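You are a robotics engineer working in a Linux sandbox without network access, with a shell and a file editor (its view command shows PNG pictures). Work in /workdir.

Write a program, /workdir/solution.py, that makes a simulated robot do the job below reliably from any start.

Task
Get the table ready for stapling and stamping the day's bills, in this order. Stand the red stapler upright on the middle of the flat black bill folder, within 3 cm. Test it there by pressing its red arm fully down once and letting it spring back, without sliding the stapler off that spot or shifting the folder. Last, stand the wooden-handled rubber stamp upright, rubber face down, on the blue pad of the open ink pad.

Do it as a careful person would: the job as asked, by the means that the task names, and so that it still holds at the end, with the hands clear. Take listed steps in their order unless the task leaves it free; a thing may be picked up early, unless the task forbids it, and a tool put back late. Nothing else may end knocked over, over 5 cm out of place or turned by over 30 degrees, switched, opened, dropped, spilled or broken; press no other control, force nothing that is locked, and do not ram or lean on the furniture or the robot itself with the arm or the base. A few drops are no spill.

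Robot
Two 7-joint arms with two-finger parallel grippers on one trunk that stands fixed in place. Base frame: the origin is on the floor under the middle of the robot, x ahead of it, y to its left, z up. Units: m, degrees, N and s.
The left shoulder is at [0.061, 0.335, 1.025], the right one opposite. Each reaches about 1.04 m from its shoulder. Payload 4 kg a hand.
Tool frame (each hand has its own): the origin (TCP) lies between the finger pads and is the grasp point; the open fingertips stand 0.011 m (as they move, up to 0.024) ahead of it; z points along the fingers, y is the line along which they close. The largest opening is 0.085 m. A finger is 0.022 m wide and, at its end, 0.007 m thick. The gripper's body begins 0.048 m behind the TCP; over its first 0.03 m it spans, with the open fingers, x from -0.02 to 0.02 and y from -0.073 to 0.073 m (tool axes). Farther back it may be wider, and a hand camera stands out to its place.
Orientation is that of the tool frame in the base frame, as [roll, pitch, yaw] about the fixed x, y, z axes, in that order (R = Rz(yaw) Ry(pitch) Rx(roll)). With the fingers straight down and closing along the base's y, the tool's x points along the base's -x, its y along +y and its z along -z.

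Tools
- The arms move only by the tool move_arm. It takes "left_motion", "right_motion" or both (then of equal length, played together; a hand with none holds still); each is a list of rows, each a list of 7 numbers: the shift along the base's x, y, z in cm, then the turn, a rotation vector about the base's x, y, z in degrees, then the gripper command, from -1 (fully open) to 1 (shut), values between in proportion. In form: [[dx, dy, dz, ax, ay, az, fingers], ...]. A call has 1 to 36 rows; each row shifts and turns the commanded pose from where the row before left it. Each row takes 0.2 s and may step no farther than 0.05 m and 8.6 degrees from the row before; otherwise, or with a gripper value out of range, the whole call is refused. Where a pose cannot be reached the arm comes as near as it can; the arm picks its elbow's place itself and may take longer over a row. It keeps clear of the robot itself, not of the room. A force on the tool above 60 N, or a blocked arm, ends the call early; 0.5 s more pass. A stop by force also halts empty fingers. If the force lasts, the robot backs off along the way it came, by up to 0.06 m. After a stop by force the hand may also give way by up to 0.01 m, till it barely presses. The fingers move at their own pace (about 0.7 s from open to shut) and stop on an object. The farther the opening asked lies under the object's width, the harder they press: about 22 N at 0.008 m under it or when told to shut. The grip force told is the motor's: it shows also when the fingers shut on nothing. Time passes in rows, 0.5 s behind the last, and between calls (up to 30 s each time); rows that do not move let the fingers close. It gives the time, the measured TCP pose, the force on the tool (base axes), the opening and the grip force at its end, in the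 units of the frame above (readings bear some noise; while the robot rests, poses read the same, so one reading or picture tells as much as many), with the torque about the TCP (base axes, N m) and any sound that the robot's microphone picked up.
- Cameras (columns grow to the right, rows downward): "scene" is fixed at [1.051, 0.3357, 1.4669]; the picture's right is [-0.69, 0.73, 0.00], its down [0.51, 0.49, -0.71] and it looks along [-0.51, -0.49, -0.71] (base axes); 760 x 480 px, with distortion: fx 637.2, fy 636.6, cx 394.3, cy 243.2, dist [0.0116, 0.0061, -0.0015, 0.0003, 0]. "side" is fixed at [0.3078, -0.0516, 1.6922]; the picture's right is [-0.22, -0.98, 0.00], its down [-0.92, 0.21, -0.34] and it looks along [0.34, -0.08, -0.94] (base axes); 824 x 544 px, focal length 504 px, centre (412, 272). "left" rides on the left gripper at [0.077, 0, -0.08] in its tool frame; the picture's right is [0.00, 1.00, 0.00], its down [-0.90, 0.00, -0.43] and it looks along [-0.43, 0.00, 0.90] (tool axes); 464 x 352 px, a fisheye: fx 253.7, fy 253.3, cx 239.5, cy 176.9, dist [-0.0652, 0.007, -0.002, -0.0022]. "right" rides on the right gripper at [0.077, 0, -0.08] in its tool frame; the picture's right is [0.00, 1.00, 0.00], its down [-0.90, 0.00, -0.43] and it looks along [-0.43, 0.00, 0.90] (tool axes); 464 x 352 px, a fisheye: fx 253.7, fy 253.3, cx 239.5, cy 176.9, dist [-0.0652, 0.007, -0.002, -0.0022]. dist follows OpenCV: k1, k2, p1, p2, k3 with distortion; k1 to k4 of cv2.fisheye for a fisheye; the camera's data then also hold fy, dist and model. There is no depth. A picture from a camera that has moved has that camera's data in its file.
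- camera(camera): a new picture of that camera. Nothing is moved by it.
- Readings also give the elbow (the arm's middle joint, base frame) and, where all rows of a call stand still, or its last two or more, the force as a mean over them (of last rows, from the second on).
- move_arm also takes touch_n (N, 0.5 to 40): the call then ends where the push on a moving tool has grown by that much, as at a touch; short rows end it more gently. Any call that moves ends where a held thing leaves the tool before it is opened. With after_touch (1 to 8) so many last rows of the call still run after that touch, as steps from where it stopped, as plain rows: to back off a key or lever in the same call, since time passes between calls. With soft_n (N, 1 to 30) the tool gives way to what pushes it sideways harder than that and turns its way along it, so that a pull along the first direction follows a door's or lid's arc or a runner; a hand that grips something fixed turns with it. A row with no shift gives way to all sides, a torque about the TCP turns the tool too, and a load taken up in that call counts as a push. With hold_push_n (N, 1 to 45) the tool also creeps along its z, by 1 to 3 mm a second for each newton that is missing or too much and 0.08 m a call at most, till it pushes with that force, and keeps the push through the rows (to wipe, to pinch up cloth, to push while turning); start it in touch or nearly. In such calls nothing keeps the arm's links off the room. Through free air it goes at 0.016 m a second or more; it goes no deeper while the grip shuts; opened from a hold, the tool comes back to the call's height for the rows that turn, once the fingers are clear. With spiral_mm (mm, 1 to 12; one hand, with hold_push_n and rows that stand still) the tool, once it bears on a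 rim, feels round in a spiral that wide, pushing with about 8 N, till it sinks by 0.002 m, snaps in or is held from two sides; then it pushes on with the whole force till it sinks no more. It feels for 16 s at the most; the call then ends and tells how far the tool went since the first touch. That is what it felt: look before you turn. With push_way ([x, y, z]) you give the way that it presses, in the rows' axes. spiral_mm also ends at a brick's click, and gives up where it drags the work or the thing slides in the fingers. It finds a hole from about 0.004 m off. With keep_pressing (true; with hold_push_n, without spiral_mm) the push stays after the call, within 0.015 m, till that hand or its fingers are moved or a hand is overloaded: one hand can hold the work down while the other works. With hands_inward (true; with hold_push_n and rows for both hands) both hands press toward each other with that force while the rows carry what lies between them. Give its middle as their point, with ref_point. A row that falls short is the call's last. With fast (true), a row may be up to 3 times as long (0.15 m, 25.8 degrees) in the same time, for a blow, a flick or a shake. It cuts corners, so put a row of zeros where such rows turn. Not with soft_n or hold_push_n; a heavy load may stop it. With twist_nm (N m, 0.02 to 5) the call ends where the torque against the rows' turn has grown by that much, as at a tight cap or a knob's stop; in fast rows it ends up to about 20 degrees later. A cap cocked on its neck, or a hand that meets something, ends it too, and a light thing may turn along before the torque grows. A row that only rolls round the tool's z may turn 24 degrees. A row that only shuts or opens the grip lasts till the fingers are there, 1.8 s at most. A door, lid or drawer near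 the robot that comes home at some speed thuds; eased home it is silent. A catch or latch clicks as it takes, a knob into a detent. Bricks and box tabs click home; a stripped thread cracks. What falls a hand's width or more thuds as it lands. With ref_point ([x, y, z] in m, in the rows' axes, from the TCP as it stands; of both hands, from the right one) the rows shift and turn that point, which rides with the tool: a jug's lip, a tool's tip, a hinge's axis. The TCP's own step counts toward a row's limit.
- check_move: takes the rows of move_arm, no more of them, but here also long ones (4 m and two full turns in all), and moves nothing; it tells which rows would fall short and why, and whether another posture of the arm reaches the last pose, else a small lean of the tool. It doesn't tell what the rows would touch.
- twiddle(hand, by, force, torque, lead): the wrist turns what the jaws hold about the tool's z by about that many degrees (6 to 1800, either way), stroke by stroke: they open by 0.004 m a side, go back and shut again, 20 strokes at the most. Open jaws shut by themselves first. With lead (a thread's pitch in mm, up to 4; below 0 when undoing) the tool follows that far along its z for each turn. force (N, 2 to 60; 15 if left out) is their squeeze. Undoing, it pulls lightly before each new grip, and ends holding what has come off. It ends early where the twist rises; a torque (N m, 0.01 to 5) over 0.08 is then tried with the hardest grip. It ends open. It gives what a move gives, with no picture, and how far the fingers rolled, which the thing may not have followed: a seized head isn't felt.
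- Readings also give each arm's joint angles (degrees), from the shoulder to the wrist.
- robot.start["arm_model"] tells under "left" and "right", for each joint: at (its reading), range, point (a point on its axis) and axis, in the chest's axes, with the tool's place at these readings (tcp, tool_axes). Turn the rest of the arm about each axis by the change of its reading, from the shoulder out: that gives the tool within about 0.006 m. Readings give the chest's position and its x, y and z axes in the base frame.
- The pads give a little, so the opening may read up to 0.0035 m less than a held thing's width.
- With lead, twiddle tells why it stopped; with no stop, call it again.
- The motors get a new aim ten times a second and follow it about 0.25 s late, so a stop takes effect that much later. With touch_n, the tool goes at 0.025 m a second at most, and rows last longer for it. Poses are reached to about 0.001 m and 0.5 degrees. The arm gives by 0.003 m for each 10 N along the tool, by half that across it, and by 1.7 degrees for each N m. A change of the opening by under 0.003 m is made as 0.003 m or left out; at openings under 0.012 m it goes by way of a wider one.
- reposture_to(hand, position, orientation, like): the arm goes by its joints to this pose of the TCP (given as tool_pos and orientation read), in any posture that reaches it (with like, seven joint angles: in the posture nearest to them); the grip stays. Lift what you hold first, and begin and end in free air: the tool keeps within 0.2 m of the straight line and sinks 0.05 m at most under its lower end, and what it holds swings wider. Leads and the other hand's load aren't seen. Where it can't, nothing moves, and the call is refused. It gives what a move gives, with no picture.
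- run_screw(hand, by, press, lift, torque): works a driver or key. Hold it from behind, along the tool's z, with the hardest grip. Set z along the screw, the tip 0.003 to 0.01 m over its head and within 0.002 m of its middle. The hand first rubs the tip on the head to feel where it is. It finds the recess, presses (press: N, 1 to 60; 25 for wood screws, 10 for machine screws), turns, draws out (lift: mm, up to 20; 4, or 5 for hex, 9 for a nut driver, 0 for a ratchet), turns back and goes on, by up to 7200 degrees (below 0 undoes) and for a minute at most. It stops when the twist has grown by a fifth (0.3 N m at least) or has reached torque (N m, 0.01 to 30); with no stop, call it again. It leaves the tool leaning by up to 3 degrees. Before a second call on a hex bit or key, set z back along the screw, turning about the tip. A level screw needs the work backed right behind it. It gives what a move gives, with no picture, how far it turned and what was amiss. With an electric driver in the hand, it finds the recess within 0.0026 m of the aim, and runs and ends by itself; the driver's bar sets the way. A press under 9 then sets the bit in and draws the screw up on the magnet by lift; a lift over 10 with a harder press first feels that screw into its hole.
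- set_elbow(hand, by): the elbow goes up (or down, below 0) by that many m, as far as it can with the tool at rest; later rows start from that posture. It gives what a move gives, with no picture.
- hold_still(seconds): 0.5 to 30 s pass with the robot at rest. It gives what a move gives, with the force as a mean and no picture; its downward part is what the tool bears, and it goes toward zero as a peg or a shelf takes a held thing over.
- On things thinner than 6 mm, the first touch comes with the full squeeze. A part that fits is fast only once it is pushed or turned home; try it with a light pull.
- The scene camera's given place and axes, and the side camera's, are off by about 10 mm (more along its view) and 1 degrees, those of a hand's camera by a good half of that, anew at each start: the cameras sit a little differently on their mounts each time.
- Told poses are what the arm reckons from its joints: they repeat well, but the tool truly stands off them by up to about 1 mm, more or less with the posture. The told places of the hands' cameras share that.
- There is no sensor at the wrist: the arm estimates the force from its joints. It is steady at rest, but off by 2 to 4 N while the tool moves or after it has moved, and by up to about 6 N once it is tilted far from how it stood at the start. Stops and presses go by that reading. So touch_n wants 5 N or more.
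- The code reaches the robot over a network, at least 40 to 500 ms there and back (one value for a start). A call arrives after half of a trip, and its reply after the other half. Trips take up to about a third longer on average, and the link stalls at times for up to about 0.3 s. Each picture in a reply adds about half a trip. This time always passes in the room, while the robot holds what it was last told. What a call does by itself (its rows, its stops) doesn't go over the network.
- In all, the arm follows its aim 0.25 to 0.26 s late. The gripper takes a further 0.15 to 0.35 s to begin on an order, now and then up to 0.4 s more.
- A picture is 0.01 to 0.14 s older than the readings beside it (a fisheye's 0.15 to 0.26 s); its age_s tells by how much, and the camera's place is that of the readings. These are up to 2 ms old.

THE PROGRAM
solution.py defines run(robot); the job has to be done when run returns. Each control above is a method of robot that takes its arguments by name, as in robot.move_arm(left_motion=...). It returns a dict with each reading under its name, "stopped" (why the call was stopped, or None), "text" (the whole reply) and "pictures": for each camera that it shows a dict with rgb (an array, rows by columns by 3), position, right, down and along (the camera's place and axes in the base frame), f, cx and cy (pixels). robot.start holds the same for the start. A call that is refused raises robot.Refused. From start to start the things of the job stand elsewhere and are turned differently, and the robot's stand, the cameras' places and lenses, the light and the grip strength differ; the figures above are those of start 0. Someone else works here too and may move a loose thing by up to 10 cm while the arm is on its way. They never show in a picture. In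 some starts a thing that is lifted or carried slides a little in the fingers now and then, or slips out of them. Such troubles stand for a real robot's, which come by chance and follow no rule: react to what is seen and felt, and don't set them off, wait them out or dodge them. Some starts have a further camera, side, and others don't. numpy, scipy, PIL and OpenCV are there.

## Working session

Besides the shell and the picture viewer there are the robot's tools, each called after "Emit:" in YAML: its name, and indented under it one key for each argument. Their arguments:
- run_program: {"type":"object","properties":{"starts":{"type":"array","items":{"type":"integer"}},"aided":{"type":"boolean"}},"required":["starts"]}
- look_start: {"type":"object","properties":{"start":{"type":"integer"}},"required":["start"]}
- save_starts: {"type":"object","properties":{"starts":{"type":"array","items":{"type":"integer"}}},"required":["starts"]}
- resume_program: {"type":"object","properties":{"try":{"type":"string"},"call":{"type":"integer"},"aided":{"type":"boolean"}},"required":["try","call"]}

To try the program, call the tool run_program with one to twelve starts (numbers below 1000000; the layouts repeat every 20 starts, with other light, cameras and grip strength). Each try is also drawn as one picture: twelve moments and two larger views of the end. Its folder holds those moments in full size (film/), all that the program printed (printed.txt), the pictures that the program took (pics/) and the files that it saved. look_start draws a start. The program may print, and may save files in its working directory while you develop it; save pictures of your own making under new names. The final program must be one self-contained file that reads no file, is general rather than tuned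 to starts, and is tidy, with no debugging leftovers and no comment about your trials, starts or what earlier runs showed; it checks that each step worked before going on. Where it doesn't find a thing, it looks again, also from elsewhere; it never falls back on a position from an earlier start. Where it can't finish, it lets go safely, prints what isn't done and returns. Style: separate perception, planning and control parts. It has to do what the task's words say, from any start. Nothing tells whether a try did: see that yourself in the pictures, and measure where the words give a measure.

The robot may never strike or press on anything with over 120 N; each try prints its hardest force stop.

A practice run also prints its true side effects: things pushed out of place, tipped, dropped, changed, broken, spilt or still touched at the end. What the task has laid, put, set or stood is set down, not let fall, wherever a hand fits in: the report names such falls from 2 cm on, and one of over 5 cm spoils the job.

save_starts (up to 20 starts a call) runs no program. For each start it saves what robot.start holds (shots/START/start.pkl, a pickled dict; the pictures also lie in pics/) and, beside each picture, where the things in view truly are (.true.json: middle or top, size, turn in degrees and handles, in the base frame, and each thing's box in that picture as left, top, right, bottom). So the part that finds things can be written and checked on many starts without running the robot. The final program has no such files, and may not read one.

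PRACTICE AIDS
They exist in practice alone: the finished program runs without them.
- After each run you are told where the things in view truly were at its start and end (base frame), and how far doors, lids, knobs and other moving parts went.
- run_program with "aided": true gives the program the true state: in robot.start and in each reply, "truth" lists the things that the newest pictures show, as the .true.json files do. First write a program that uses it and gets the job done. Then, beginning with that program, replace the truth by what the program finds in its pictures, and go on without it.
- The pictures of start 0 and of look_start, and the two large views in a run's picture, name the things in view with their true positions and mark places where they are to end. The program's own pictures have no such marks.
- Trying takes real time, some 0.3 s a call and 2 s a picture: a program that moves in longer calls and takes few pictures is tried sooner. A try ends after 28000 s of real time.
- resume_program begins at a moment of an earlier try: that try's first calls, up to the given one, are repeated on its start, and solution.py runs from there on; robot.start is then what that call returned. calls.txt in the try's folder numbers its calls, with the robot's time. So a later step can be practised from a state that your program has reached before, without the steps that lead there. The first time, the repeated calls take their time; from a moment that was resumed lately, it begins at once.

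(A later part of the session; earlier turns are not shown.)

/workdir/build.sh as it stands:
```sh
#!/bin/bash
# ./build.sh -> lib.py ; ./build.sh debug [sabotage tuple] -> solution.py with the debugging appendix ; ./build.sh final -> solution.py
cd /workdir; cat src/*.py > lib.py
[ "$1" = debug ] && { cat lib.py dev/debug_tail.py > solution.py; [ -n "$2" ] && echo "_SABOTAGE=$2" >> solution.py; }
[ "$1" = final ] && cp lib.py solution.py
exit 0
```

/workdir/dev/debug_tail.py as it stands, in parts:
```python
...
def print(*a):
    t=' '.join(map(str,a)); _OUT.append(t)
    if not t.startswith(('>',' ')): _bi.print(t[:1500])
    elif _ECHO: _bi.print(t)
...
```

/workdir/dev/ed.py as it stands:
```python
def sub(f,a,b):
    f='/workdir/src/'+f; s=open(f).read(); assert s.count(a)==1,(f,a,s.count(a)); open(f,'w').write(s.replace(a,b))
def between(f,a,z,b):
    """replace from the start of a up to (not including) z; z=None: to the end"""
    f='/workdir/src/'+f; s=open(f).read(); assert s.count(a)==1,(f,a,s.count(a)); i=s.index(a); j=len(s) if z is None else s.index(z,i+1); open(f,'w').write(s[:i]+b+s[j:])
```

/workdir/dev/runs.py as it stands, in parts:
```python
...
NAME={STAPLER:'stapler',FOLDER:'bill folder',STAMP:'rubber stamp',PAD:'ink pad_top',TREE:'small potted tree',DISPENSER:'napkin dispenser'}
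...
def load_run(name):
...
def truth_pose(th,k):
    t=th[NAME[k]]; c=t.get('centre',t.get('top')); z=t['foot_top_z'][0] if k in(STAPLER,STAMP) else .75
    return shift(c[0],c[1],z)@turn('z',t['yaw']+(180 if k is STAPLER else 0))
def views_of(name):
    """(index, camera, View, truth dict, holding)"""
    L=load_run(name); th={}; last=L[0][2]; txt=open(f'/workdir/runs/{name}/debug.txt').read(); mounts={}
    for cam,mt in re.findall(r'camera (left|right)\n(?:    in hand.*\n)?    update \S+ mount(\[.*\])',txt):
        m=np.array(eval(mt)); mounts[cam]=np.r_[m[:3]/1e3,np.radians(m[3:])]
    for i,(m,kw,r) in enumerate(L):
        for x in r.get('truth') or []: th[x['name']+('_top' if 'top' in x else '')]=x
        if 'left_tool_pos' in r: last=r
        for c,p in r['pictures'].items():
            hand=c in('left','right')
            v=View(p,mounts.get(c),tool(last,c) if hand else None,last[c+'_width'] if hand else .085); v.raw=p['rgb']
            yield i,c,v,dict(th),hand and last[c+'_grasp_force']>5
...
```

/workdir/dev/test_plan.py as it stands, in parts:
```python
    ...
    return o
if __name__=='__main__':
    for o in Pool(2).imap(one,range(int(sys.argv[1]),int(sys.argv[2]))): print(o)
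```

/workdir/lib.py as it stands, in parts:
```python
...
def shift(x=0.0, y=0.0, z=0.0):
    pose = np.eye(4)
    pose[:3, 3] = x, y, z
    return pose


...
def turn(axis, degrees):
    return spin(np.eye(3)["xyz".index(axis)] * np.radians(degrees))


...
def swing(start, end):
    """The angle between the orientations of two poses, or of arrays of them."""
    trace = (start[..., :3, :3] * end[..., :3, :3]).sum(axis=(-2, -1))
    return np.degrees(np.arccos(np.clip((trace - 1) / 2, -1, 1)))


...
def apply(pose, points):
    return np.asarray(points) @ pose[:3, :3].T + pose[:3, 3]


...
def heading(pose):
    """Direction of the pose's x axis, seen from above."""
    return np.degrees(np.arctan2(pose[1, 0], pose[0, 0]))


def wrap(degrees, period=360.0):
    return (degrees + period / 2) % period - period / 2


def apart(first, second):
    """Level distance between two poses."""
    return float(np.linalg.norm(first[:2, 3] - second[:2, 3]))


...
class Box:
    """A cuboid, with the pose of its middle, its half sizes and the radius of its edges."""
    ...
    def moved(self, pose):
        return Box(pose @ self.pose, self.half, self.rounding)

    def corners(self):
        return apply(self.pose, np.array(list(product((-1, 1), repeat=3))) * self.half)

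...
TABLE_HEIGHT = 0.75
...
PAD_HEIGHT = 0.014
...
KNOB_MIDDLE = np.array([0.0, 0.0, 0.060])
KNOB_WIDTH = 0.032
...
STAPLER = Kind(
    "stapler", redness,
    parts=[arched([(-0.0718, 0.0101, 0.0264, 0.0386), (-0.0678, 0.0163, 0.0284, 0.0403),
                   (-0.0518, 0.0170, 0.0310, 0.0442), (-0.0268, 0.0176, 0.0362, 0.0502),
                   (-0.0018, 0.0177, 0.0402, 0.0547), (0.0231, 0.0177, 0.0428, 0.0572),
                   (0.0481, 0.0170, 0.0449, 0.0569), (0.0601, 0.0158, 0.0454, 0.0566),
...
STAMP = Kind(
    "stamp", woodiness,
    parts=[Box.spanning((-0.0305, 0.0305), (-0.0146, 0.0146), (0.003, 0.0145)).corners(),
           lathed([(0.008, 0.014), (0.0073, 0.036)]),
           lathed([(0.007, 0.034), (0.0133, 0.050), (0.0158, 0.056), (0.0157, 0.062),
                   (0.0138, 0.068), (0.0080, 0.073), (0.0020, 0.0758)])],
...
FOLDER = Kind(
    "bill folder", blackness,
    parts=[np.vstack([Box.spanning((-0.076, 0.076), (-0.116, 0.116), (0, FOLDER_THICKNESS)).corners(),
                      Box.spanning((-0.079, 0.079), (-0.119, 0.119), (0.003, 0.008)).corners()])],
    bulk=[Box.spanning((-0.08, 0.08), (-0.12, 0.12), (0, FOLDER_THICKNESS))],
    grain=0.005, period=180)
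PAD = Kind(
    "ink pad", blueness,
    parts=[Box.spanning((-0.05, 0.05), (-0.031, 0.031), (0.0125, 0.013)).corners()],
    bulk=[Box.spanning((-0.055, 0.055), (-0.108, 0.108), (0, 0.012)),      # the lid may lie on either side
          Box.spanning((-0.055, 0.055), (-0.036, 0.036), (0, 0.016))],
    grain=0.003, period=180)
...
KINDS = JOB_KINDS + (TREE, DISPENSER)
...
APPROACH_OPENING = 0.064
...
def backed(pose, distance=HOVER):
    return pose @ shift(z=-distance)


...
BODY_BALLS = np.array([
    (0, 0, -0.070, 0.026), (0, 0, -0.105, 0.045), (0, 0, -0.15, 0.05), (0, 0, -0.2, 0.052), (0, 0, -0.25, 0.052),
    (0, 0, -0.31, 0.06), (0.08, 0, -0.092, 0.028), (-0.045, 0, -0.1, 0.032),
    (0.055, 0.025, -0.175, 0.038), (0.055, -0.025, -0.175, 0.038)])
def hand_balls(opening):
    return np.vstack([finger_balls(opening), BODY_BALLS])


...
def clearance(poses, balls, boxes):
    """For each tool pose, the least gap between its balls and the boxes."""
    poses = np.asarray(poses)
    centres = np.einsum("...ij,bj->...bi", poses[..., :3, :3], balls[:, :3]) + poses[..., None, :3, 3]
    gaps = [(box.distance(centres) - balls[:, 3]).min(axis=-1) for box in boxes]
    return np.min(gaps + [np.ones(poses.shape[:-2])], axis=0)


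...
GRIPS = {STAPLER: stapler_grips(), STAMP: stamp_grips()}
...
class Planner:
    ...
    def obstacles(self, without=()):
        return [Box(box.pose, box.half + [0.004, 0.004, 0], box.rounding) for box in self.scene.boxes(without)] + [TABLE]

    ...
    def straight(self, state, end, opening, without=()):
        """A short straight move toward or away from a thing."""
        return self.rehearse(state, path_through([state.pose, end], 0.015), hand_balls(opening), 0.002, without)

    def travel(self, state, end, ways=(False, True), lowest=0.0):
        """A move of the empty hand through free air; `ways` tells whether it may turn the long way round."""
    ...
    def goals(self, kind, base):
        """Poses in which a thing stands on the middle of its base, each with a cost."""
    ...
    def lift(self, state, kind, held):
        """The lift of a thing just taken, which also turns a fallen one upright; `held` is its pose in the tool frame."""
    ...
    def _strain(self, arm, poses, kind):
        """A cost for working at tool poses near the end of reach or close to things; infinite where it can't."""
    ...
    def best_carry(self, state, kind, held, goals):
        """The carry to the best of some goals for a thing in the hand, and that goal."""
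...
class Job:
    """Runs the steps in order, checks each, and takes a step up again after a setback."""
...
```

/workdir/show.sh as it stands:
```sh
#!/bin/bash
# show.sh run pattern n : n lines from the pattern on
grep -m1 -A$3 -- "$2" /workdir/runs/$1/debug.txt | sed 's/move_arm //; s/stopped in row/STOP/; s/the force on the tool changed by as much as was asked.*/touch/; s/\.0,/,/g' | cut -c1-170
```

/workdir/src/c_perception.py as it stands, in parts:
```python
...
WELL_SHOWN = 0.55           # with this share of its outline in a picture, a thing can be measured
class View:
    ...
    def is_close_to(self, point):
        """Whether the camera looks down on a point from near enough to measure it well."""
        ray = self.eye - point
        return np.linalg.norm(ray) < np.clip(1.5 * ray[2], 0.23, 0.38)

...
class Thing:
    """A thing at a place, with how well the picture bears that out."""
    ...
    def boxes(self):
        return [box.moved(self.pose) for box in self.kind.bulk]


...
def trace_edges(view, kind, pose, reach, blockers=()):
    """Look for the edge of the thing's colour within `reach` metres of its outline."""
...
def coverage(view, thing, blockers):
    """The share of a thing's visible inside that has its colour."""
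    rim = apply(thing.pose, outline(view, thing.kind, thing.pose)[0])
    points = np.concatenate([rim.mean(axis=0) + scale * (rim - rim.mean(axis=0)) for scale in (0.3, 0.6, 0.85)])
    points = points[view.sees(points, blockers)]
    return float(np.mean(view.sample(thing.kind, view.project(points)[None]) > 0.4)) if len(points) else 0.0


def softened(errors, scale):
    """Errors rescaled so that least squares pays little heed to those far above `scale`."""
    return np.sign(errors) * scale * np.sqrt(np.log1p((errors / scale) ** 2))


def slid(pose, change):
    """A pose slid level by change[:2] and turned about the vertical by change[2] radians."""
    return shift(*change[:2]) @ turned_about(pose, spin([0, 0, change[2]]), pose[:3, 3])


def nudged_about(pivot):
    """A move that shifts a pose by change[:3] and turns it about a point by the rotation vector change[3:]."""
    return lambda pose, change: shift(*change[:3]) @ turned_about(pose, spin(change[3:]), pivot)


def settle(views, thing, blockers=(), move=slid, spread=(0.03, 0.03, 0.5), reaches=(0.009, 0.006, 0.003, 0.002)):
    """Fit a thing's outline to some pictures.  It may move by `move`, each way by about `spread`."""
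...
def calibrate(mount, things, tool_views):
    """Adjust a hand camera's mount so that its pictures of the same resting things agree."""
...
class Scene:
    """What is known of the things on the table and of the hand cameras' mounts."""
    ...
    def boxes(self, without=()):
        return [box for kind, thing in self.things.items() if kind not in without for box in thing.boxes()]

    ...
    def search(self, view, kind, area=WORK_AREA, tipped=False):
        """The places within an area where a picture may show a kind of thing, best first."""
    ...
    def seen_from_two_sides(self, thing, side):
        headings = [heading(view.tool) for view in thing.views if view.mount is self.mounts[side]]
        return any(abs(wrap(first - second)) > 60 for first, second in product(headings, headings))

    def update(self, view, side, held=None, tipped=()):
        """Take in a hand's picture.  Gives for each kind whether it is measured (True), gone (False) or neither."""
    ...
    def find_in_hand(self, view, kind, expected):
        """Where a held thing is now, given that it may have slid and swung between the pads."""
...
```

```bash
cd /workdir && ./show.sh 010_start4 "SABOTAGE stamp" 34; echo ------; ./show.sh 010_start10 "> study" 50; echo -----; grep -B12 -A12 "fingers met something" runs/010_start9/debug.txt | cut -c1-170
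```

```text
SABOTAGE stamp -50
  #94 t193.2 left n11  pos[0.6726, -0.0463, 0.8396] rpy[-150, 66, 151.0] F[0.3, -0.8, 2.1] w0.0314 g28  
  #95 t194.5 left n1  pos[0.6724, -0.0467, 0.8395] rpy[-150, 66, 151.0] F[0.4, -0.8, 2.4] w0.0605 g0  
  #96 t198.4 left n15  pos[0.6717, -0.0483, 0.8951] rpy[-180, 20, 129.0] F[-0.2, -0.3, 1.2] w0.0605 g0  
  #97 t200.2 left n1  pos[0.6718, -0.0478, 0.8949] rpy[-179, 20, 129.0] F[0.3, -0.5, 0.9] w0.0000 g20  
Setback: sabotage.
> recover []
  #98 t202.0 left n1  pos[0.6719, -0.0479, 0.8949] rpy[-180, 20, 129.0] F[1.1, -0.7, 0.9] w0.0851 g0  
> place_stamp []
> stand ['stamp', 'ink pad']
> confirm ['stamp', 'ink pad']
  #99 camera left
    update 1.3s mount[3.3, 1.8, 10.8, -0.4, -0.1, -0.1]
      stamp@(0.665,-0.051,0.766) h6 tilt90 fit0.82 sh1.00 m0.68 ERR(-0,1,0)/-0 ttilt89
      ink pad@(0.652,-0.133,0.750) h14 tilt0 fit0.92 sh1.00 m0.00 ERR(-0,0,0)/-0 ttiltNone
> pick_up ['stamp', 'ink pad']
> hover_over ['stamp', 'ink pad']
> plan_transfer ['stamp', 'ink pad']
    plan transfer 0.5s NONE
> waypoints ['stamp', 'ink pad']
    plan transfer 3.1s NONE
Setback: no hand can reach the stamp.
> recover []
> place_stamp []
> stand ['stamp', 'ink pad']
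> confirm ['stamp', 'ink pad']
  #100 camera left
    update 0.8s mount[3.4, 1.9, 10.2, -0.3, -0.1, -0.1]
      stamp@(0.665,-0.051,0.766) h6 tilt90 fit0.83 sh1.00 m0.68 ERR(-1,1,0)/-0 ttilt89
      ink pad@(0.652,-0.132,0.750) h14 tilt0 fit0.94 sh1.00 m0.00 ERR(-0,1,0)/-0 ttiltNone
> pick_up ['stamp', 'ink pad']
> hover_over ['stamp', 'ink pad']
> plan_transfer ['stamp', 'ink pad']
    plan transfer 0.5s NONE
> waypoints ['stamp', 'ink pad']
------
> study ['bill folder']
  #12 t29.1 left n11  pos[0.3768, -0.0436, 0.9901] rpy[-180, 0, -80.0] F[1.1, -0.2, -0.3] w0.0852 g0  
  #13 camera left
    update 0.5s mount[-0.1, 2, -12.7, -0.1, 0, 0.0]
      bill folder@(0.356,-0.053,0.750) h4 tilt0 fit0.84 sh1.00 m0.53 ERR(-13,-3,0)/0 ttilt0
> study ['stapler']
  #14 t31.9 left n8  pos[0.5697, 0.0315, 0.9898] rpy[-180, 0, -80.0] F[-1, -0.9, 0.0] w0.0852 g0  
  #15 camera left
    update 0.6s mount[-0, 2.2, -12.9, -0, -0, -0.0]
      stapler@(0.581,0.034,0.750) h-90 tilt0 fit0.82 sh1.00 m0.00 ERR(-13,-6,0)/-180 ttilt0
      stamp@(0.754,-0.023,0.750) h147 tilt0 fit0.60 sh1.00 m0.00 ERR(-12,0,0)/3 ttilt0
      ink pad@(0.700,-0.113,0.750) h-0 tilt0 fit0.95 sh0.56 m0.00 ERR(-14,1,0)/-0 ttiltNone
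  #16 t36.7 left n17  pos[0.5801, 0.0343, 0.9309] rpy[180, -0, 20.0] F[0.1, -0.4, 0.8] w0.0852 g0  
  #17 camera left
    update 1.1s mount[-0.5, 0.5, -15, 0, -0.1, -0.0]
      stapler@(0.599,0.028,0.750) h90 tilt0 fit0.86 sh1.00 m0.84 ERR(5,-12,0)/0 ttilt0
      stamp@(0.770,-0.033,0.750) h144 tilt0 fit0.61 sh0.76 m0.00 ERR(4,-10,0)/0 ttilt0
      ink pad@(0.720,-0.124,0.750) h-0 tilt0 fit0.99 sh1.00 m0.84 ERR(6,-10,0)/-0 ttiltNone
  #18 t42.0 left n17  pos[0.5991, 0.0281, 0.9285] rpy[-180, -0, 120.0] F[0.7, -0.1, 0.0] w0.0852 g0  
  #19 camera left
    update 0.9s mount[-4.9, -0.4, -17.1, 0, -0.5, -0.1]
      stapler@(0.598,0.044,0.750) h90 tilt0 fit0.94 sh1.00 m0.84 ERR(4,4,0)/0 ttilt0
      bill folder@(0.373,-0.045,0.750) h4 tilt0 fit0.90 sh0.96 m0.58 ERR(4,5,0)/0 ttilt0
  #20 t51.8 left n36  pos[0.5995, 0.0427, 0.929] rpy[180, 0, -116.0] F[1, -1.4, -0.1] w0.0852 g0  
  #21 t53.4 left n5  pos[0.599, 0.0438, 0.9293] rpy[-180, 0, -140.0] F[0.9, -0.7, -0.2] w0.0852 g0  
  #22 camera left
    update 2.1s mount[-5.4, -0.4, -17.1, 0, -0.5, -0.1]
      stapler@(0.589,0.041,0.750) h90 tilt0 fit0.97 sh1.00 m0.84 ERR(-5,1,0)/0 ttilt0
      stamp@(0.764,-0.019,0.750) h149 tilt0 fit0.57 sh0.81 m0.00 ERR(-2,4,0)/5 ttilt0
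      ink pad@(0.709,-0.111,0.750) h0 tilt0 fit0.98 sh1.00 m0.84 ERR(-5,3,0)/0 ttiltNone
  #23 t59.7 left n17  pos[0.5891, 0.0407, 0.9288] rpy[180, 0, -40.0] F[0.4, -1.2, 1.1] w0.0852 g0  
  #24 camera left
    update 1.9s mount[-5.5, -0.4, -17.5, 0, -0.5, -0.1]
      stapler@(0.592,0.033,0.750) h90 tilt0 fit0.93 sh1.00 m0.84 ERR(-2,-7,0)/0 ttilt0
  #25 t65.9 left n17  pos[0.5923, 0.0329, 0.9302] rpy[-180, 0, 60.0] F[0, -0.4, -0.3] w0.0852 g0  
  #26 camera left
    update 3.5s mount[-5.3, -0.5, -17.4, -0, -0.5, -0.1]
      stapler@(0.600,0.039,0.750) h90 tilt0 fit0.92 sh1.00 m0.84 ERR(6,-1,0)/0 ttilt0
      stamp@(0.772,-0.022,0.750) h146 tilt0 fit0.69 sh1.00 m0.00 ERR(6,1,0)/2 ttilt0
      ink pad@(0.720,-0.112,0.750) h0 tilt0 fit0.98 sh0.89 m0.84 ERR(6,2,0)/0 ttiltNone
  #27 t74.1 left n14  pos[0.5987, 0.0386, 0.9298] rpy[-180, -0, 140.0] F[0, -1.1, 0.4] w0.0852 g0  
  #28 camera left
    update 3.1s mount[-6.5, 0.1, -17.1, -0.1, -0.5, -0.2]
      stapler@(0.596,0.044,0.750) h90 tilt0 fit0.98 sh1.00 m0.84 ERR(2,4,0)/0 ttilt0
      bill folder@(0.371,-0.047,0.750) h4 tilt0 fit0.92 sh0.66 m0.58 ERR(2,3,0)/0 ttilt0
      stamp@(0.768,-0.016,0.750) h146 tilt0 fit0.64 sh0.77 m0.00 ERR(2,7,0)/2 ttilt0
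Setback: the stapler is not clearly seen.
> recover []
> place_stapler []
> stand ['stapler', 'bill folder']
> pick_up ['stapler', 'bill folder']
-----
> plan_transfer ['stapler', 'bill folder']
> work_with ['left']
> hover ['', 'stapler']
  #18 t40.4 move_arm left n13  pos[0.5497, -0.0673, 0.8861] rpy[180.0, -0.0, 90.0] F[0.5, 0.2, -0.5] w0.0851 g0  
  #19 camera left
    update 0.6s mount[-0.7, -0.5, 7.4, -0.0, 0.2, 0.1]
      stapler@(0.551,-0.064,0.750) h90 tilt0 fit0.78 sh1.00 m0.00 ERR(1,-1,0)/-0 ttilt0
      stamp@(0.549,-0.191,0.750) h69 tilt0 fit0.73 sh0.68 m0.00 ERR(0,-2,0)/-2 ttilt0
  #20 t42.2 move_arm left n1  pos[0.5497, -0.0673, 0.8861] rpy[180.0, -0.0, 90.0] F[0.6, 0.2, -0.5] w0.0644 g0  
  #21 t43.4 move_arm left n3  pos[0.5507, -0.0677, 0.8859] rpy[180.0, -0.0, 90.0] F[0.3, -0.2, -1.3] w0.0644 g0  
  #22 t47.2 move_arm left n20 {'touch_n': 6.0} pos[0.5504, -0.0673, 0.8193] rpy[-180.0, 0.0, 90.0] F[0.5, -0.8, 1.9] w0.0644 g1 stopped in row 16 (left hand): the force o
  #23 t48.9 move_arm left n20 {'touch_n': 6.0} pos[0.5504, -0.0673, 0.8193] rpy[-180.0, 0.0, 90.0] F[0.6, -0.7, 1.8] w0.0644 g1 stopped in row 5 (left hand): the force on
Setback: the fingers met something on the way to the stapler.
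> recover []
  #24 t51.2 move_arm left n9  pos[0.5509, -0.0671, 0.9145] rpy[-180.0, 0.0, 90.0] F[0.6, 0.7, -1.2] w0.0644 g0  
  #25 t52.6 move_arm left n1  pos[0.5508, -0.0671, 0.9144] rpy[-180.0, 0.0, 90.0] F[0.6, 0.7, -1.2] w0.0851 g0  
> place_stapler []
> stand ['stapler', 'bill folder']
> confirm ['stapler', 'bill folder']
  #26 camera left
    update 1.2s mount[-0.8, -0.9, 7.7, -0.1, 0.2, 0.1]
      stapler@(0.512,-0.029,0.750) h81 tilt0 fit0.91 sh1.00 m0.89 ERR(0,-0,0)/-0 ttilt0
      stamp@(0.549,-0.189,0.750) h71 tilt0 fit0.76 sh1.00 m0.00 ERR(-0,-0,0)/-0 ttilt0
> study ['bill folder']
  #27 t56.8 move_arm left n11  pos[0.3067, -0.2247, 0.9892] rpy[180.0, -0.0, 80.0] F[1.9, 0.8, -0.6] w0.0851 g0  
```

```bash
cd /workdir && python3 - <<'EOF'
import sys; sys.path.insert(0,'dev')
from ed import *
P='c_perception.py'
between(P,'''def calibrate(mount''','''class Scene:''','''def calibrate(mount, things, tool_views, apparent):
    """Adjust a hand camera's mount so that its pictures of the same resting things agree.

    `apparent` gives the poses at which the things appear in the last of the views.
    """
    seen = [(thing, [view for view in thing.views if view in tool_views]) for thing in things]
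    seen = [(thing, views) for thing, views in seen if views]
    if not seen:
        return
    spread = np.r_[0.005, 0.005, 0.01, [0.007] * 3, [0.03, 0.03, 0.3] * len(seen)]
    change = np.r_[mount, np.zeros(3 * len(seen))]

    def poses(values):
        return [slid(thing.pose, part) for (thing, _), part in zip(seen, values[6:].reshape(-1, 3))]

    def errors(values, scale):
        mount[:] = values[:6]
        found = [edges.errors(pose) for group, pose in zip(traced, poses(values)) for edges in group]
        return np.r_[0.3 * softened(np.concatenate(found), scale), values / spread]

    for reach, scales in ((0.006, (10, 3)), (0.004, (1.2,)), (0.002, (0.6,))):
        traced = [[trace_edges(view, thing.kind, apparent.get(thing, pose) if view is tool_views[-1] else pose, reach)
                   for view in views] for (thing, views), pose in zip(seen, poses(change))]
        for scale in scales:
            change = least_squares(errors, change, x_scale=spread, max_nfev=5, args=(scale,)).x
        mount[:], apparent = change[:6], {}
    for (thing, _), pose in zip(seen, poses(change)):
        thing.pose = pose


''')
between(P,'''    def update(self, view, side''','''    def find_in_hand(''','''    def update(self, view, side, held=None, tipped=()):
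        """Take in a hand's picture.  Gives for each kind whether it is measured (True), gone (False) or neither."""
        sightings = {kind: self._follow(view, kind, kind in tipped) for kind in list(self.things) if kind is not held}
        apparent = {self._enter(sighting, view): sighting.pose for sighting in sightings.values() if sighting}
        if held is None:
            self._looks[side] = self._looks[side][:4] + self._looks[side][4:][-3:] + [view]
            calibrate(self.mounts[side], self._placings, self._looks[side], apparent)
        for thing, pose in apparent.items():
            self._refine(thing, pose, side, thing.kind in tipped)
        return {kind: sighting and True for kind, sighting in sightings.items()}

    def _follow(self, view, kind, tipped):
        """Check a thing's place against a picture.  Gives the thing if it can be measured, and False if it is gone."""
        known, blockers = self.things[kind], self.blockers(kind)
        close = view.is_close_to(known.pose[:3, 3])
        as_known = settle([view], known, blockers, spread=(0.001, 0.001, 0.01), reaches=(0.003,))
        if as_known.shown < (0.2 if close and kind.crisp else 0.8) or (as_known.fit > 0.6 and as_known.shown < WELL_SHOWN):
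            return None
        thing = settle([view], known, blockers) if kind.crisp else Thing(kind, known.pose)
        if thing.fit < (0.75 if close and thing.shown > 0.85 else 0.6):
            area = Box(shift(*known.pose[:3, 3]), np.array([0.13, 0.13, 0]))
            found = next(filter(credible, self.search(view, kind, area, tipped or not known.upright)), None)
            if found and (found.fit > thing.fit + 0.1 or not kind.crisp):
                thing = found
            elif thing.fit < 0.4:
                return False if close and coverage(view, known, blockers) < 0.7 else None
        if thing.upright and known.upright and abs(wrap(heading(thing.pose) - heading(known.pose))) > 165:
            thing = settle([view], Thing(kind, thing.pose @ turn("z", 180)), blockers) if kind.crisp else thing
        if kind.crisp and close and thing.shown > WELL_SHOWN:
            return thing
        if not kind.crisp or (apart(thing.pose, known.pose) > 0.025 and thing.fit > 0.65 and thing.shown > 0.25):
            self.things[kind] = Thing(kind, thing.pose)
        return None

    def _enter(self, sighting, view):
        """Add a picture to the thing's present placing, or open a new placing if the thing has plainly moved."""
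        known = self.things[sighting.kind]
        if known not in self._placings or apart(sighting.pose, known.pose) > 0.035 or swing(sighting.pose, known.pose) > 12:
            known = self.things[sighting.kind] = sighting
            self._placings.append(known)
        known.views.append(view)
        return known

    def _refine(self, thing, apparent, side, tipped):
        """Measure a thing in its newest picture, and forget older ones that disagree."""
        kind, blockers, (*older, newest) = thing.kind, self.blockers(thing.kind), thing.views[-5:]
        if self.seen_from_two_sides(thing, side):
            thing.pose = self._joint_pose(thing, tipped)
        shared, alone = (settle([newest], Thing(kind, pose), blockers) for pose in (thing.pose, apparent))
        fresh = alone if alone.fit > shared.fit + 0.2 else shared
        thing.pose, thing.fit, thing.shown = fresh.pose, fresh.fit, fresh.shown
        for view in older:
            then = settle([view], thing, blockers, reaches=(0.006, 0.003))
            if then.fit < 0.3 or apart(then.pose, thing.pose) > 0.005:
                thing.views.remove(view)

    def _joint_pose(self, thing, tipped):
        """Pictures from two sides also tell the nose from the tail, and whether a thing rests on some edge."""
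        blockers, views = self.blockers(thing.kind), thing.views[-4:]
        turns = (0, 180) if thing.kind.period == 360 and thing.upright else (0,)
        ways = [settle(views, Thing(thing.kind, thing.pose @ turn("z", angle)), blockers) for angle in turns]
        best = max(ways, key=lambda way: way.fit)
        if tipped and best.fit < 0.7:
            free = nudged_about(thing.boxes()[-1].pose[:3, 3])
            for way in [settle(views, way, blockers, free, spread=[0.01] * 3 + [0.2] * 3) for way in ways]:
                lowest = min(box.corners()[:, 2].min() for box in way.boxes()) - TABLE_HEIGHT
                if way.fit > max(best.fit + 0.1, 0.6) and -0.006 < lowest < PAD_HEIGHT + 0.004:
                    best = way
        return best.pose

''')
EOF
cat > dev/replay_views.py <<'EOF'
"""Feed the hand pictures of a run to Scene.update, as the run did, and print the errors."""
from runs import *
import time
def err(t,th):
    x=th.get(NAME[t.kind]); c=np.array(x.get('centre',x.get('top'))); zc={STAPLER:.016,STAMP:.039,FOLDER:.006,PAD:.014}.get(t.kind,0); d=(apply(t.pose,[0,0,zc])-c)*1e3
    return f"{t.kind.name[:7]}({d[0]:.0f},{d[1]:.0f},{d[2]:.0f}/{wrap(heading(t.pose)-x['yaw']-180*(t.kind is STAPLER),t.kind.period):.0f}) f{t.fit:.2f} v{len(t.views)}"
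def replay(name,last=999,out=print):
    S=Scene(); txt=open(f'/workdir/runs/{name}/debug.txt').read()
    used={int(n) for n in re.findall(r'#(\d+) camera \w+\n    update',txt)}
    i0=txt.rindex('survey',0,txt.index('> place_stapler'))
    for k in KINDS:
        m=re.findall(k.name+r'@\((.*?),(.*?),(.*?)\) h(\S+)',txt[:txt.index('> place_stapler')])
        if m: x,y,z,h=map(float,m[-1]); S.things[k]=Thing(k,shift(x,y,z)@turn('z',h))
    for i,c,v,th,hold in views_of(name):
        if hold or i>last: break
        if i in used:
            v.mount=S.mounts[c]; t=time.time(); r=S.update(v,c)
            out(f'{name} #{i} {time.time()-t:.1f}s',np.round(np.r_[v.mount[:3]*1e3,np.degrees(v.mount[3:])],1).tolist(),'  '.join('GONE '+k.name if x is False else err(S.things[k],th) for k,x in r.items() if x is not None))
    return S
if __name__=='__main__':
    for n in sys.argv[1:]: replay(n)
EOF
./build.sh; export OMP_NUM_THREADS=1 OPENBLAS_NUM_THREADS=1; python3 dev/replay_views.py 010_start10 010_start9 008_start4 008_start8 008_start11
```

```text
010_start10 #13 0.6s [-0.0, 0.2, -1.3, -0.0, -0.0, -0.0] bill fo(-9,-7,0/0) f0.63 v1
010_start10 #15 0.8s [0.0, 0.8, -6.3, -0.1, -0.0, -0.0] stapler(-14,-0,0/1) f0.79 v1  stamp(-17,2,0/4) f0.58 v1
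010_start10 #17 0.9s [-11.1, 1.9, -15.3, -0.1, -0.3, -0.0] stapler(-0,-1,0/0) f0.89 v2  stamp(-2,-0,0/-1) f0.62 v2  ink pad(0,1,0/-0) f0.99 v1
010_start10 #19 0.7s [-10.7, 1.3, -16.1, -0.2, -0.5, -0.3] stapler(0,-1,0/0) f0.95 v3  bill fo(1,-1,0/0) f0.91 v2  ink pad(0,2,0/0) f0.95 v2
010_start10 #22 1.1s [-11.1, 1.2, -16.3, -0.2, -0.4, -0.2] stapler(-0,-1,0/1) f0.97 v4  stamp(3,3,0/5) f0.58 v3  ink pad(1,1,0/0) f0.98 v3
010_start10 #24 0.6s [-11.3, 1.2, -16.5, -0.2, -0.3, -0.2] stapler(-0,-1,0/1) f0.94 v5
010_start10 #26 1.1s [-11.3, 1.0, -16.4, -0.2, -0.4, -0.2] stapler(0,-1,0/0) f0.93 v6  stamp(0,1,0/2) f0.69 v4  ink pad(1,1,0/0) f0.96 v4
010_start10 #28 1.0s [-11.3, 0.9, -16.5, -0.3, -0.4, -0.2] stapler(0,-1,0/0) f0.97 v7  bill fo(1,-1,0/0) f0.90 v3  stamp(1,3,0/2) f0.68 v5
010_start10 #30 0.6s [-10.9, 0.6, -16.9, -0.3, -0.5, -0.1] bill fo(-0,0,0/0) f0.93 v4
010_start10 #32 0.7s [-10.7, 0.5, -16.8, -0.3, -0.5, -0.1] stapler(-0,-0,0/0) f0.94 v8
010_start10 #34 1.1s [-10.8, 0.3, -17.0, -0.4, -0.5, -0.1] stapler(-0,-1,0/0) f0.93 v9  stamp(0,2,0/1) f0.63 v6  ink pad(1,1,0/0) f0.97 v5
010_start10 #36 1.1s [-10.9, 0.7, -16.8, -0.3, -0.5, -0.0] stapler(-0,-1,0/0) f0.94 v10  bill fo(0,-3,0/1) f0.63 v5  stamp(2,2,0/5) f0.56 v7
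010_start10 #38 1.0s [-11.1, 1.1, -16.3, -0.2, -0.4, -0.2] stapler(-0,-0,0/0) f0.90 v11  stamp(-0,1,0/-2) f0.61 v8
010_start10 #51 1.2s [-10.9, 1.1, -15.8, -0.2, -0.5, -0.1] stapler(-0,0,0/0) f0.76 v1  bill fo(0,-1,0/0) f0.68 v6  ink pad(-0,2,0/0) f0.95 v6
010_start10 #53 0.9s [-10.9, 1.2, -15.5, -0.2, -0.5, -0.0] stapler(-0,1,0/0) f0.82 v2  bill fo(1,-1,0/0) f0.80 v7
010_start10 #55 1.0s [-10.9, 1.2, -15.1, -0.1, -0.5, -0.1] stapler(0,0,0/0) f0.76 v3  bill fo(1,-2,0/0) f0.79 v8
010_start10 #57 0.8s [-10.6, 1.2, -15.2, -0.1, -0.5, -0.2] stapler(-1,1,0/1) f0.82 v4
010_start10 #59 0.9s [-10.8, 1.0, -15.6, -0.2, -0.5, -0.2] stapler(0,0,0/0) f0.90 v5  bill fo(1,-0,0/0) f0.87 v9
010_start9 #13 0.3s [0.0, -0.8, 6.0, 0.1, 0.0, 0.0] bill fo(1,-3,0/0) f0.96 v1
010_start9 #15 0.6s [-0.0, -0.8, 6.8, 0.0, 0.0, 0.0] stapler(0,-2,0/-0) f0.76 v1  stamp(1,-2,0/-3) f0.55 v1  ink pad(1,-1,0/-0) f0.99 v1
010_start9 #17 0.6s [-0.0, 0.2, 7.3, 0.0, 0.1, 0.0] stapler(-1,-1,0/0) f0.96 v2  stamp(2,-0,0/0) f0.75 v2  ink pad(1,0,0/-1) f0.94 v2
010_start9 #19 0.6s [-0.7, -0.6, 7.5, -0.0, 0.2, 0.1] stapler(1,-1,0/-0) f0.78 v3  stamp(0,-1,0/-1) f0.75 v3
010_start9 #26 0.8s [-0.9, -0.9, 7.8, -0.1, 0.2, 0.1] stapler(0,-0,0/-0) f0.91 v1  stamp(-0,-0,0/-0) f0.76 v4
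010_start9 #28 0.5s [-1.1, -1.2, 7.9, -0.2, 0.2, 0.1] bill fo(1,-0,0/0) f0.94 v2
010_start9 #30 0.6s [-1.1, -1.1, 7.8, -0.2, 0.2, 0.1] bill fo(1,-0,0/0) f0.95 v3
010_start9 #32 0.6s [-1.0, -1.2, 7.9, -0.2, 0.2, 0.1] stapler(0,-0,0/-0) f0.84 v2
010_start9 #34 0.9s [-1.0, -1.1, 7.9, -0.2, 0.2, 0.1] stapler(-0,-0,0/-0) f0.94 v3  stamp(1,-1,0/-0) f0.74 v5
010_start9 #36 0.7s [-0.7, -1.9, 8.2, -0.3, 0.1, 0.1] stapler(0,1,0/0) f0.83 v4
010_start9 #49 0.9s [-0.6, -1.5, 8.2, -0.2, 0.1, 0.2] stapler(0,0,0/0) f0.95 v1  stamp(-0,1,0/0) f0.85 v6
010_start9 #51 0.6s [-0.5, -1.1, 7.7, -0.1, 0.1, 0.2] bill fo(0,-2,0/0) f0.91 v4
010_start9 #53 0.7s [-0.5, -0.9, 7.4, -0.1, 0.1, 0.1] bill fo(1,-1,0/0) f0.93 v5
010_start9 #55 0.8s [-0.6, -1.1, 7.5, -0.1, 0.1, 0.2] stapler(1,-0,0/0) f0.84 v2  stamp(1,-1,0/1) f0.81 v7
010_start9 #57 0.8s [-0.2, -0.7, 7.3, -0.1, 0.1, 0.1] stapler(-0,-0,0/0) f0.95 v3  stamp(2,-1,0/0) f0.77 v8
010_start9 #59 0.9s [-0.4, -1.1, 7.6, -0.1, 0.1, 0.1] stapler(1,0,0/-0) f0.82 v4  stamp(-0,-1,0/-0) f0.83 v9
008_start4 #13 0.3s [-0.0, -1.1, 8.0, 0.1, -0.0, -0.0] bill fo(4,-6,0/-0) f0.97 v1
008_start4 #15 0.3s [-0.0, -1.1, 8.7, 0.0, 0.0, 0.0] stapler(4,-6,0/-0) f0.88 v1  stamp(4,-5,0/-1) f0.89 v1
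008_start4 #17 0.7s [3.0, 3.0, 10.9, -0.1, 0.0, 0.0] stapler(-0,-0,0/-0) f0.98 v2  stamp(-0,-2,0/-2) f0.66 v2  ink pad(-1,1,0/-0) f0.98 v1
008_start4 #19 0.6s [3.0, 2.8, 11.5, -0.1, 0.1, 0.0] stapler(-0,-1,0/-0) f0.86 v3  stamp(-1,-1,0/-0) f0.82 v3
008_start8 #13 0.4s [0.0, -0.7, 5.1, 0.0, -0.0, -0.0] bill fo(-4,-3,0/0) f0.95 v1
008_start8 #15 0.9s [-0.1, -0.7, 6.2, -0.0, 0.0, 0.0] stapler(-5,-3,0/0) f0.79 v1  stamp(-2,-3,0/3) f0.73 v1
008_start8 #17 0.9s [-2.4, 0.0, 7.8, -0.1, -0.2, -0.1] stapler(-2,-1,0/0) f0.97 v2  stamp(-0,-1,0/1) f0.65 v2  ink pad(1,-0,0/-0) f0.95 v1
008_start8 #19 1.1s [-3.8, -0.8, 8.1, -0.2, 0.0, 0.1] stapler(-1,-0,0/0) f0.82 v3  stamp(-1,1,0/3) f0.62 v3
008_start8 #26 1.2s [-4.0, -1.0, 8.4, -0.3, 0.0, 0.1] stapler(-1,-1,0/1) f0.93 v1  stamp(-1,1,0/2) f0.64 v4
008_start8 #28 0.6s [-4.0, -1.3, 8.1, -0.4, 0.0, 0.1] bill fo(-1,1,0/0) f0.95 v2
008_start8 #30 0.6s [-3.9, -1.3, 7.8, -0.4, 0.0, 0.1] bill fo(-1,1,0/0) f0.95 v3
008_start8 #32 1.0s [-4.2, -1.2, 8.1, -0.4, 0.0, 0.2] stapler(-1,-0,0/1) f0.92 v2  stamp(-1,-0,0/-1) f0.68 v5
008_start8 #34 1.0s [-3.8, -1.3, 7.8, -0.4, 0.0, -0.0] stapler(-1,0,0/1) f0.92 v3  stamp(-0,0,0/-1) f0.86 v6  ink pad(1,0,0/0) f0.95 v2
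008_start8 #36 1.2s [-4.1, -1.3, 8.3, -0.4, 0.1, 0.0] stapler(-2,0,0/1) f0.81 v4  stamp(-2,1,0/1) f0.71 v7
008_start8 #46 1.3s [-4.3, -1.0, 8.7, -0.3, 0.1, -0.0] stapler(-1,0,0/1) f0.88 v3  stamp(-1,1,0/0) f0.86 v8
008_start8 #48 1.0s [-4.1, -0.9, 8.2, -0.3, 0.0, -0.0] bill fo(-1,-0,0/0) f0.90 v4
008_start8 #50 0.7s [-4.0, -0.8, 8.0, -0.2, 0.0, 0.0] bill fo(-1,0,0/0) f0.89 v5
008_start8 #52 0.9s [-3.8, -1.1, 7.9, -0.3, -0.0, 0.0] stapler(-1,0,0/1) f0.86 v4  stamp(-0,-0,0/-0) f0.83 v9
008_start8 #54 1.4s [-3.8, -0.6, 7.6, -0.2, -0.0, 0.0] stapler(-1,1,0/1) f0.94 v5  stamp(0,0,0/-1) f0.76 v10
008_start8 #56 1.3s [-3.8, -1.0, 8.1, -0.3, -0.0, 0.0] stapler(-1,-0,0/1) f0.86 v6  stamp(-1,0,0/0) f0.65 v11
008_start11 #13 0.5s [-0.0, -0.4, 2.7, -0.0, -0.0, -0.0] bill fo(4,-5,0/0) f0.95 v1  stamp(3,-5,0/1) f0.64 v1
008_start11 #15 0.5s [-0.0, -0.4, 3.1, 0.0, 0.1, -0.1] stapler(2,-4,0/0) f0.81 v1  stamp(3,-4,0/1) f0.76 v2
008_start11 #17 0.9s [2.4, 2.8, 5.0, -0.1, 0.1, -0.1] stapler(-1,-1,0/0) f0.96 v2  stamp(-0,0,0/-1) f0.70 v3  ink pad(-2,1,0/0) f0.95 v1
008_start11 #20 0.6s [2.2, 2.3, 5.7, -0.2, 0.1, -0.1] stapler(-0,-2,0/-0) f0.81 v3  stamp(-1,-1,0/-2) f0.73 v4
```

```bash
cd /workdir && cat > my/t8.py <<'EOF'
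import sys; sys.path.insert(0,'dev')
from runs import *
L=load_run('010_start4')
class Fake:
    start=L[0][2]
j=Job(Fake); P=j.planner
th={}
for m,kw,r in L[:100]:
    for x in r.get('truth') or []: th[x['name']+('_top' if 'top' in x else '')]=x
for h in j.hands: h.reading=L[98][2]
for k in KINDS: j.scene.things[k]=Thing(k,truth_pose(th,k),fit=1); k.crisp and j.scene._placings.append(j.scene.things[k])
T=shift(.665,-.051,.766)@turn('z',6)@turn('x',-90); print(apply(T,KNOB_MIDDLE),th['rubber stamp']); j.scene.things[STAMP]=thing=Thing(STAMP,T)
kind=STAMP; grips=GRIPS[kind]; picks=T@np.array([g.reach for g in grips])
a=(clearance(picks, BODY_BALLS, thing.boxes()) > -0.001); b=picks[:,2,2]<-.55; c=clearance(picks, hand_balls(KNOB_WIDTH), P.obstacles(without=(kind,)))
print(a.sum(),(a&b).sum(),(a&b&(c>.001)).sum(),np.round(np.sort(c[a&b])[-10:],4))
st=j.hands[0].state
for n in np.where(a&b&(c>.001))[0]:
    g=grips[n]; held=np.linalg.inv(g.hold); goals=P.goals(STAMP,PAD); places=np.array([x for x,_ in goals])@g.hold
    ap=P.travel(st,backed(picks[n])); d=ap and P.straight(ap.end,picks[n],APPROACH_OPENING,(kind,)); l=d and P.lift(d.end,kind,held)
    print(n,round(g.cost,2),np.round(picks[n][:3,2],2),round(float(P._strain(st.arm,picks[n],kind)),2),np.round(P._strain(st.arm,places,kind).min(),2),bool(ap),bool(d),bool(l),l and P.best_carry(l.end,kind,held,goals)[0] is not None)
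EOF
export OMP_NUM_THREADS=1 OPENBLAS_NUM_THREADS=1; python3 my/t8.py
```

```text
[0.65872829 0.00867131 0.766     ] {'name': 'rubber stamp', 'centre': [0.662, -0.013, 0.766], 'size': [0.062, 0.032, 0.078], 'yaw': -174.0, 'tilt': 89, 'foot_top_z': [0.749, 0.782], 'handles': [[0.66, 0.009, 0.766]]}
504 82 9 [0.0007 0.003  0.0035 0.0035 0.0041 0.0041 0.0049 0.0049 0.0058 0.0058]
137 1.5 [ 0.08 -0.76 -0.64] 0.0 0.0 True True False None
139 1.65 [ 0.07 -0.64 -0.77] 0.0 0.0 True True False None
140 1.65 [ 0.07 -0.64 -0.77] 0.0 0.0 True True False None
141 1.8 [ 0.05 -0.5  -0.87] 0.0 0.0 True True False None
142 1.8 [ 0.05 -0.5  -0.87] 0.0 0.0 True True False None
143 1.95 [ 0.04 -0.34 -0.94] 0.0 0.0 True True False None
144 1.95 [ 0.04 -0.34 -0.94] 0.0 0.0 True True False None
145 2.1 [ 0.02 -0.17 -0.98] 0.0 0.0 True True False None
146 2.1 [ 0.02 -0.17 -0.98] 0.0 0.0 True True False None
```

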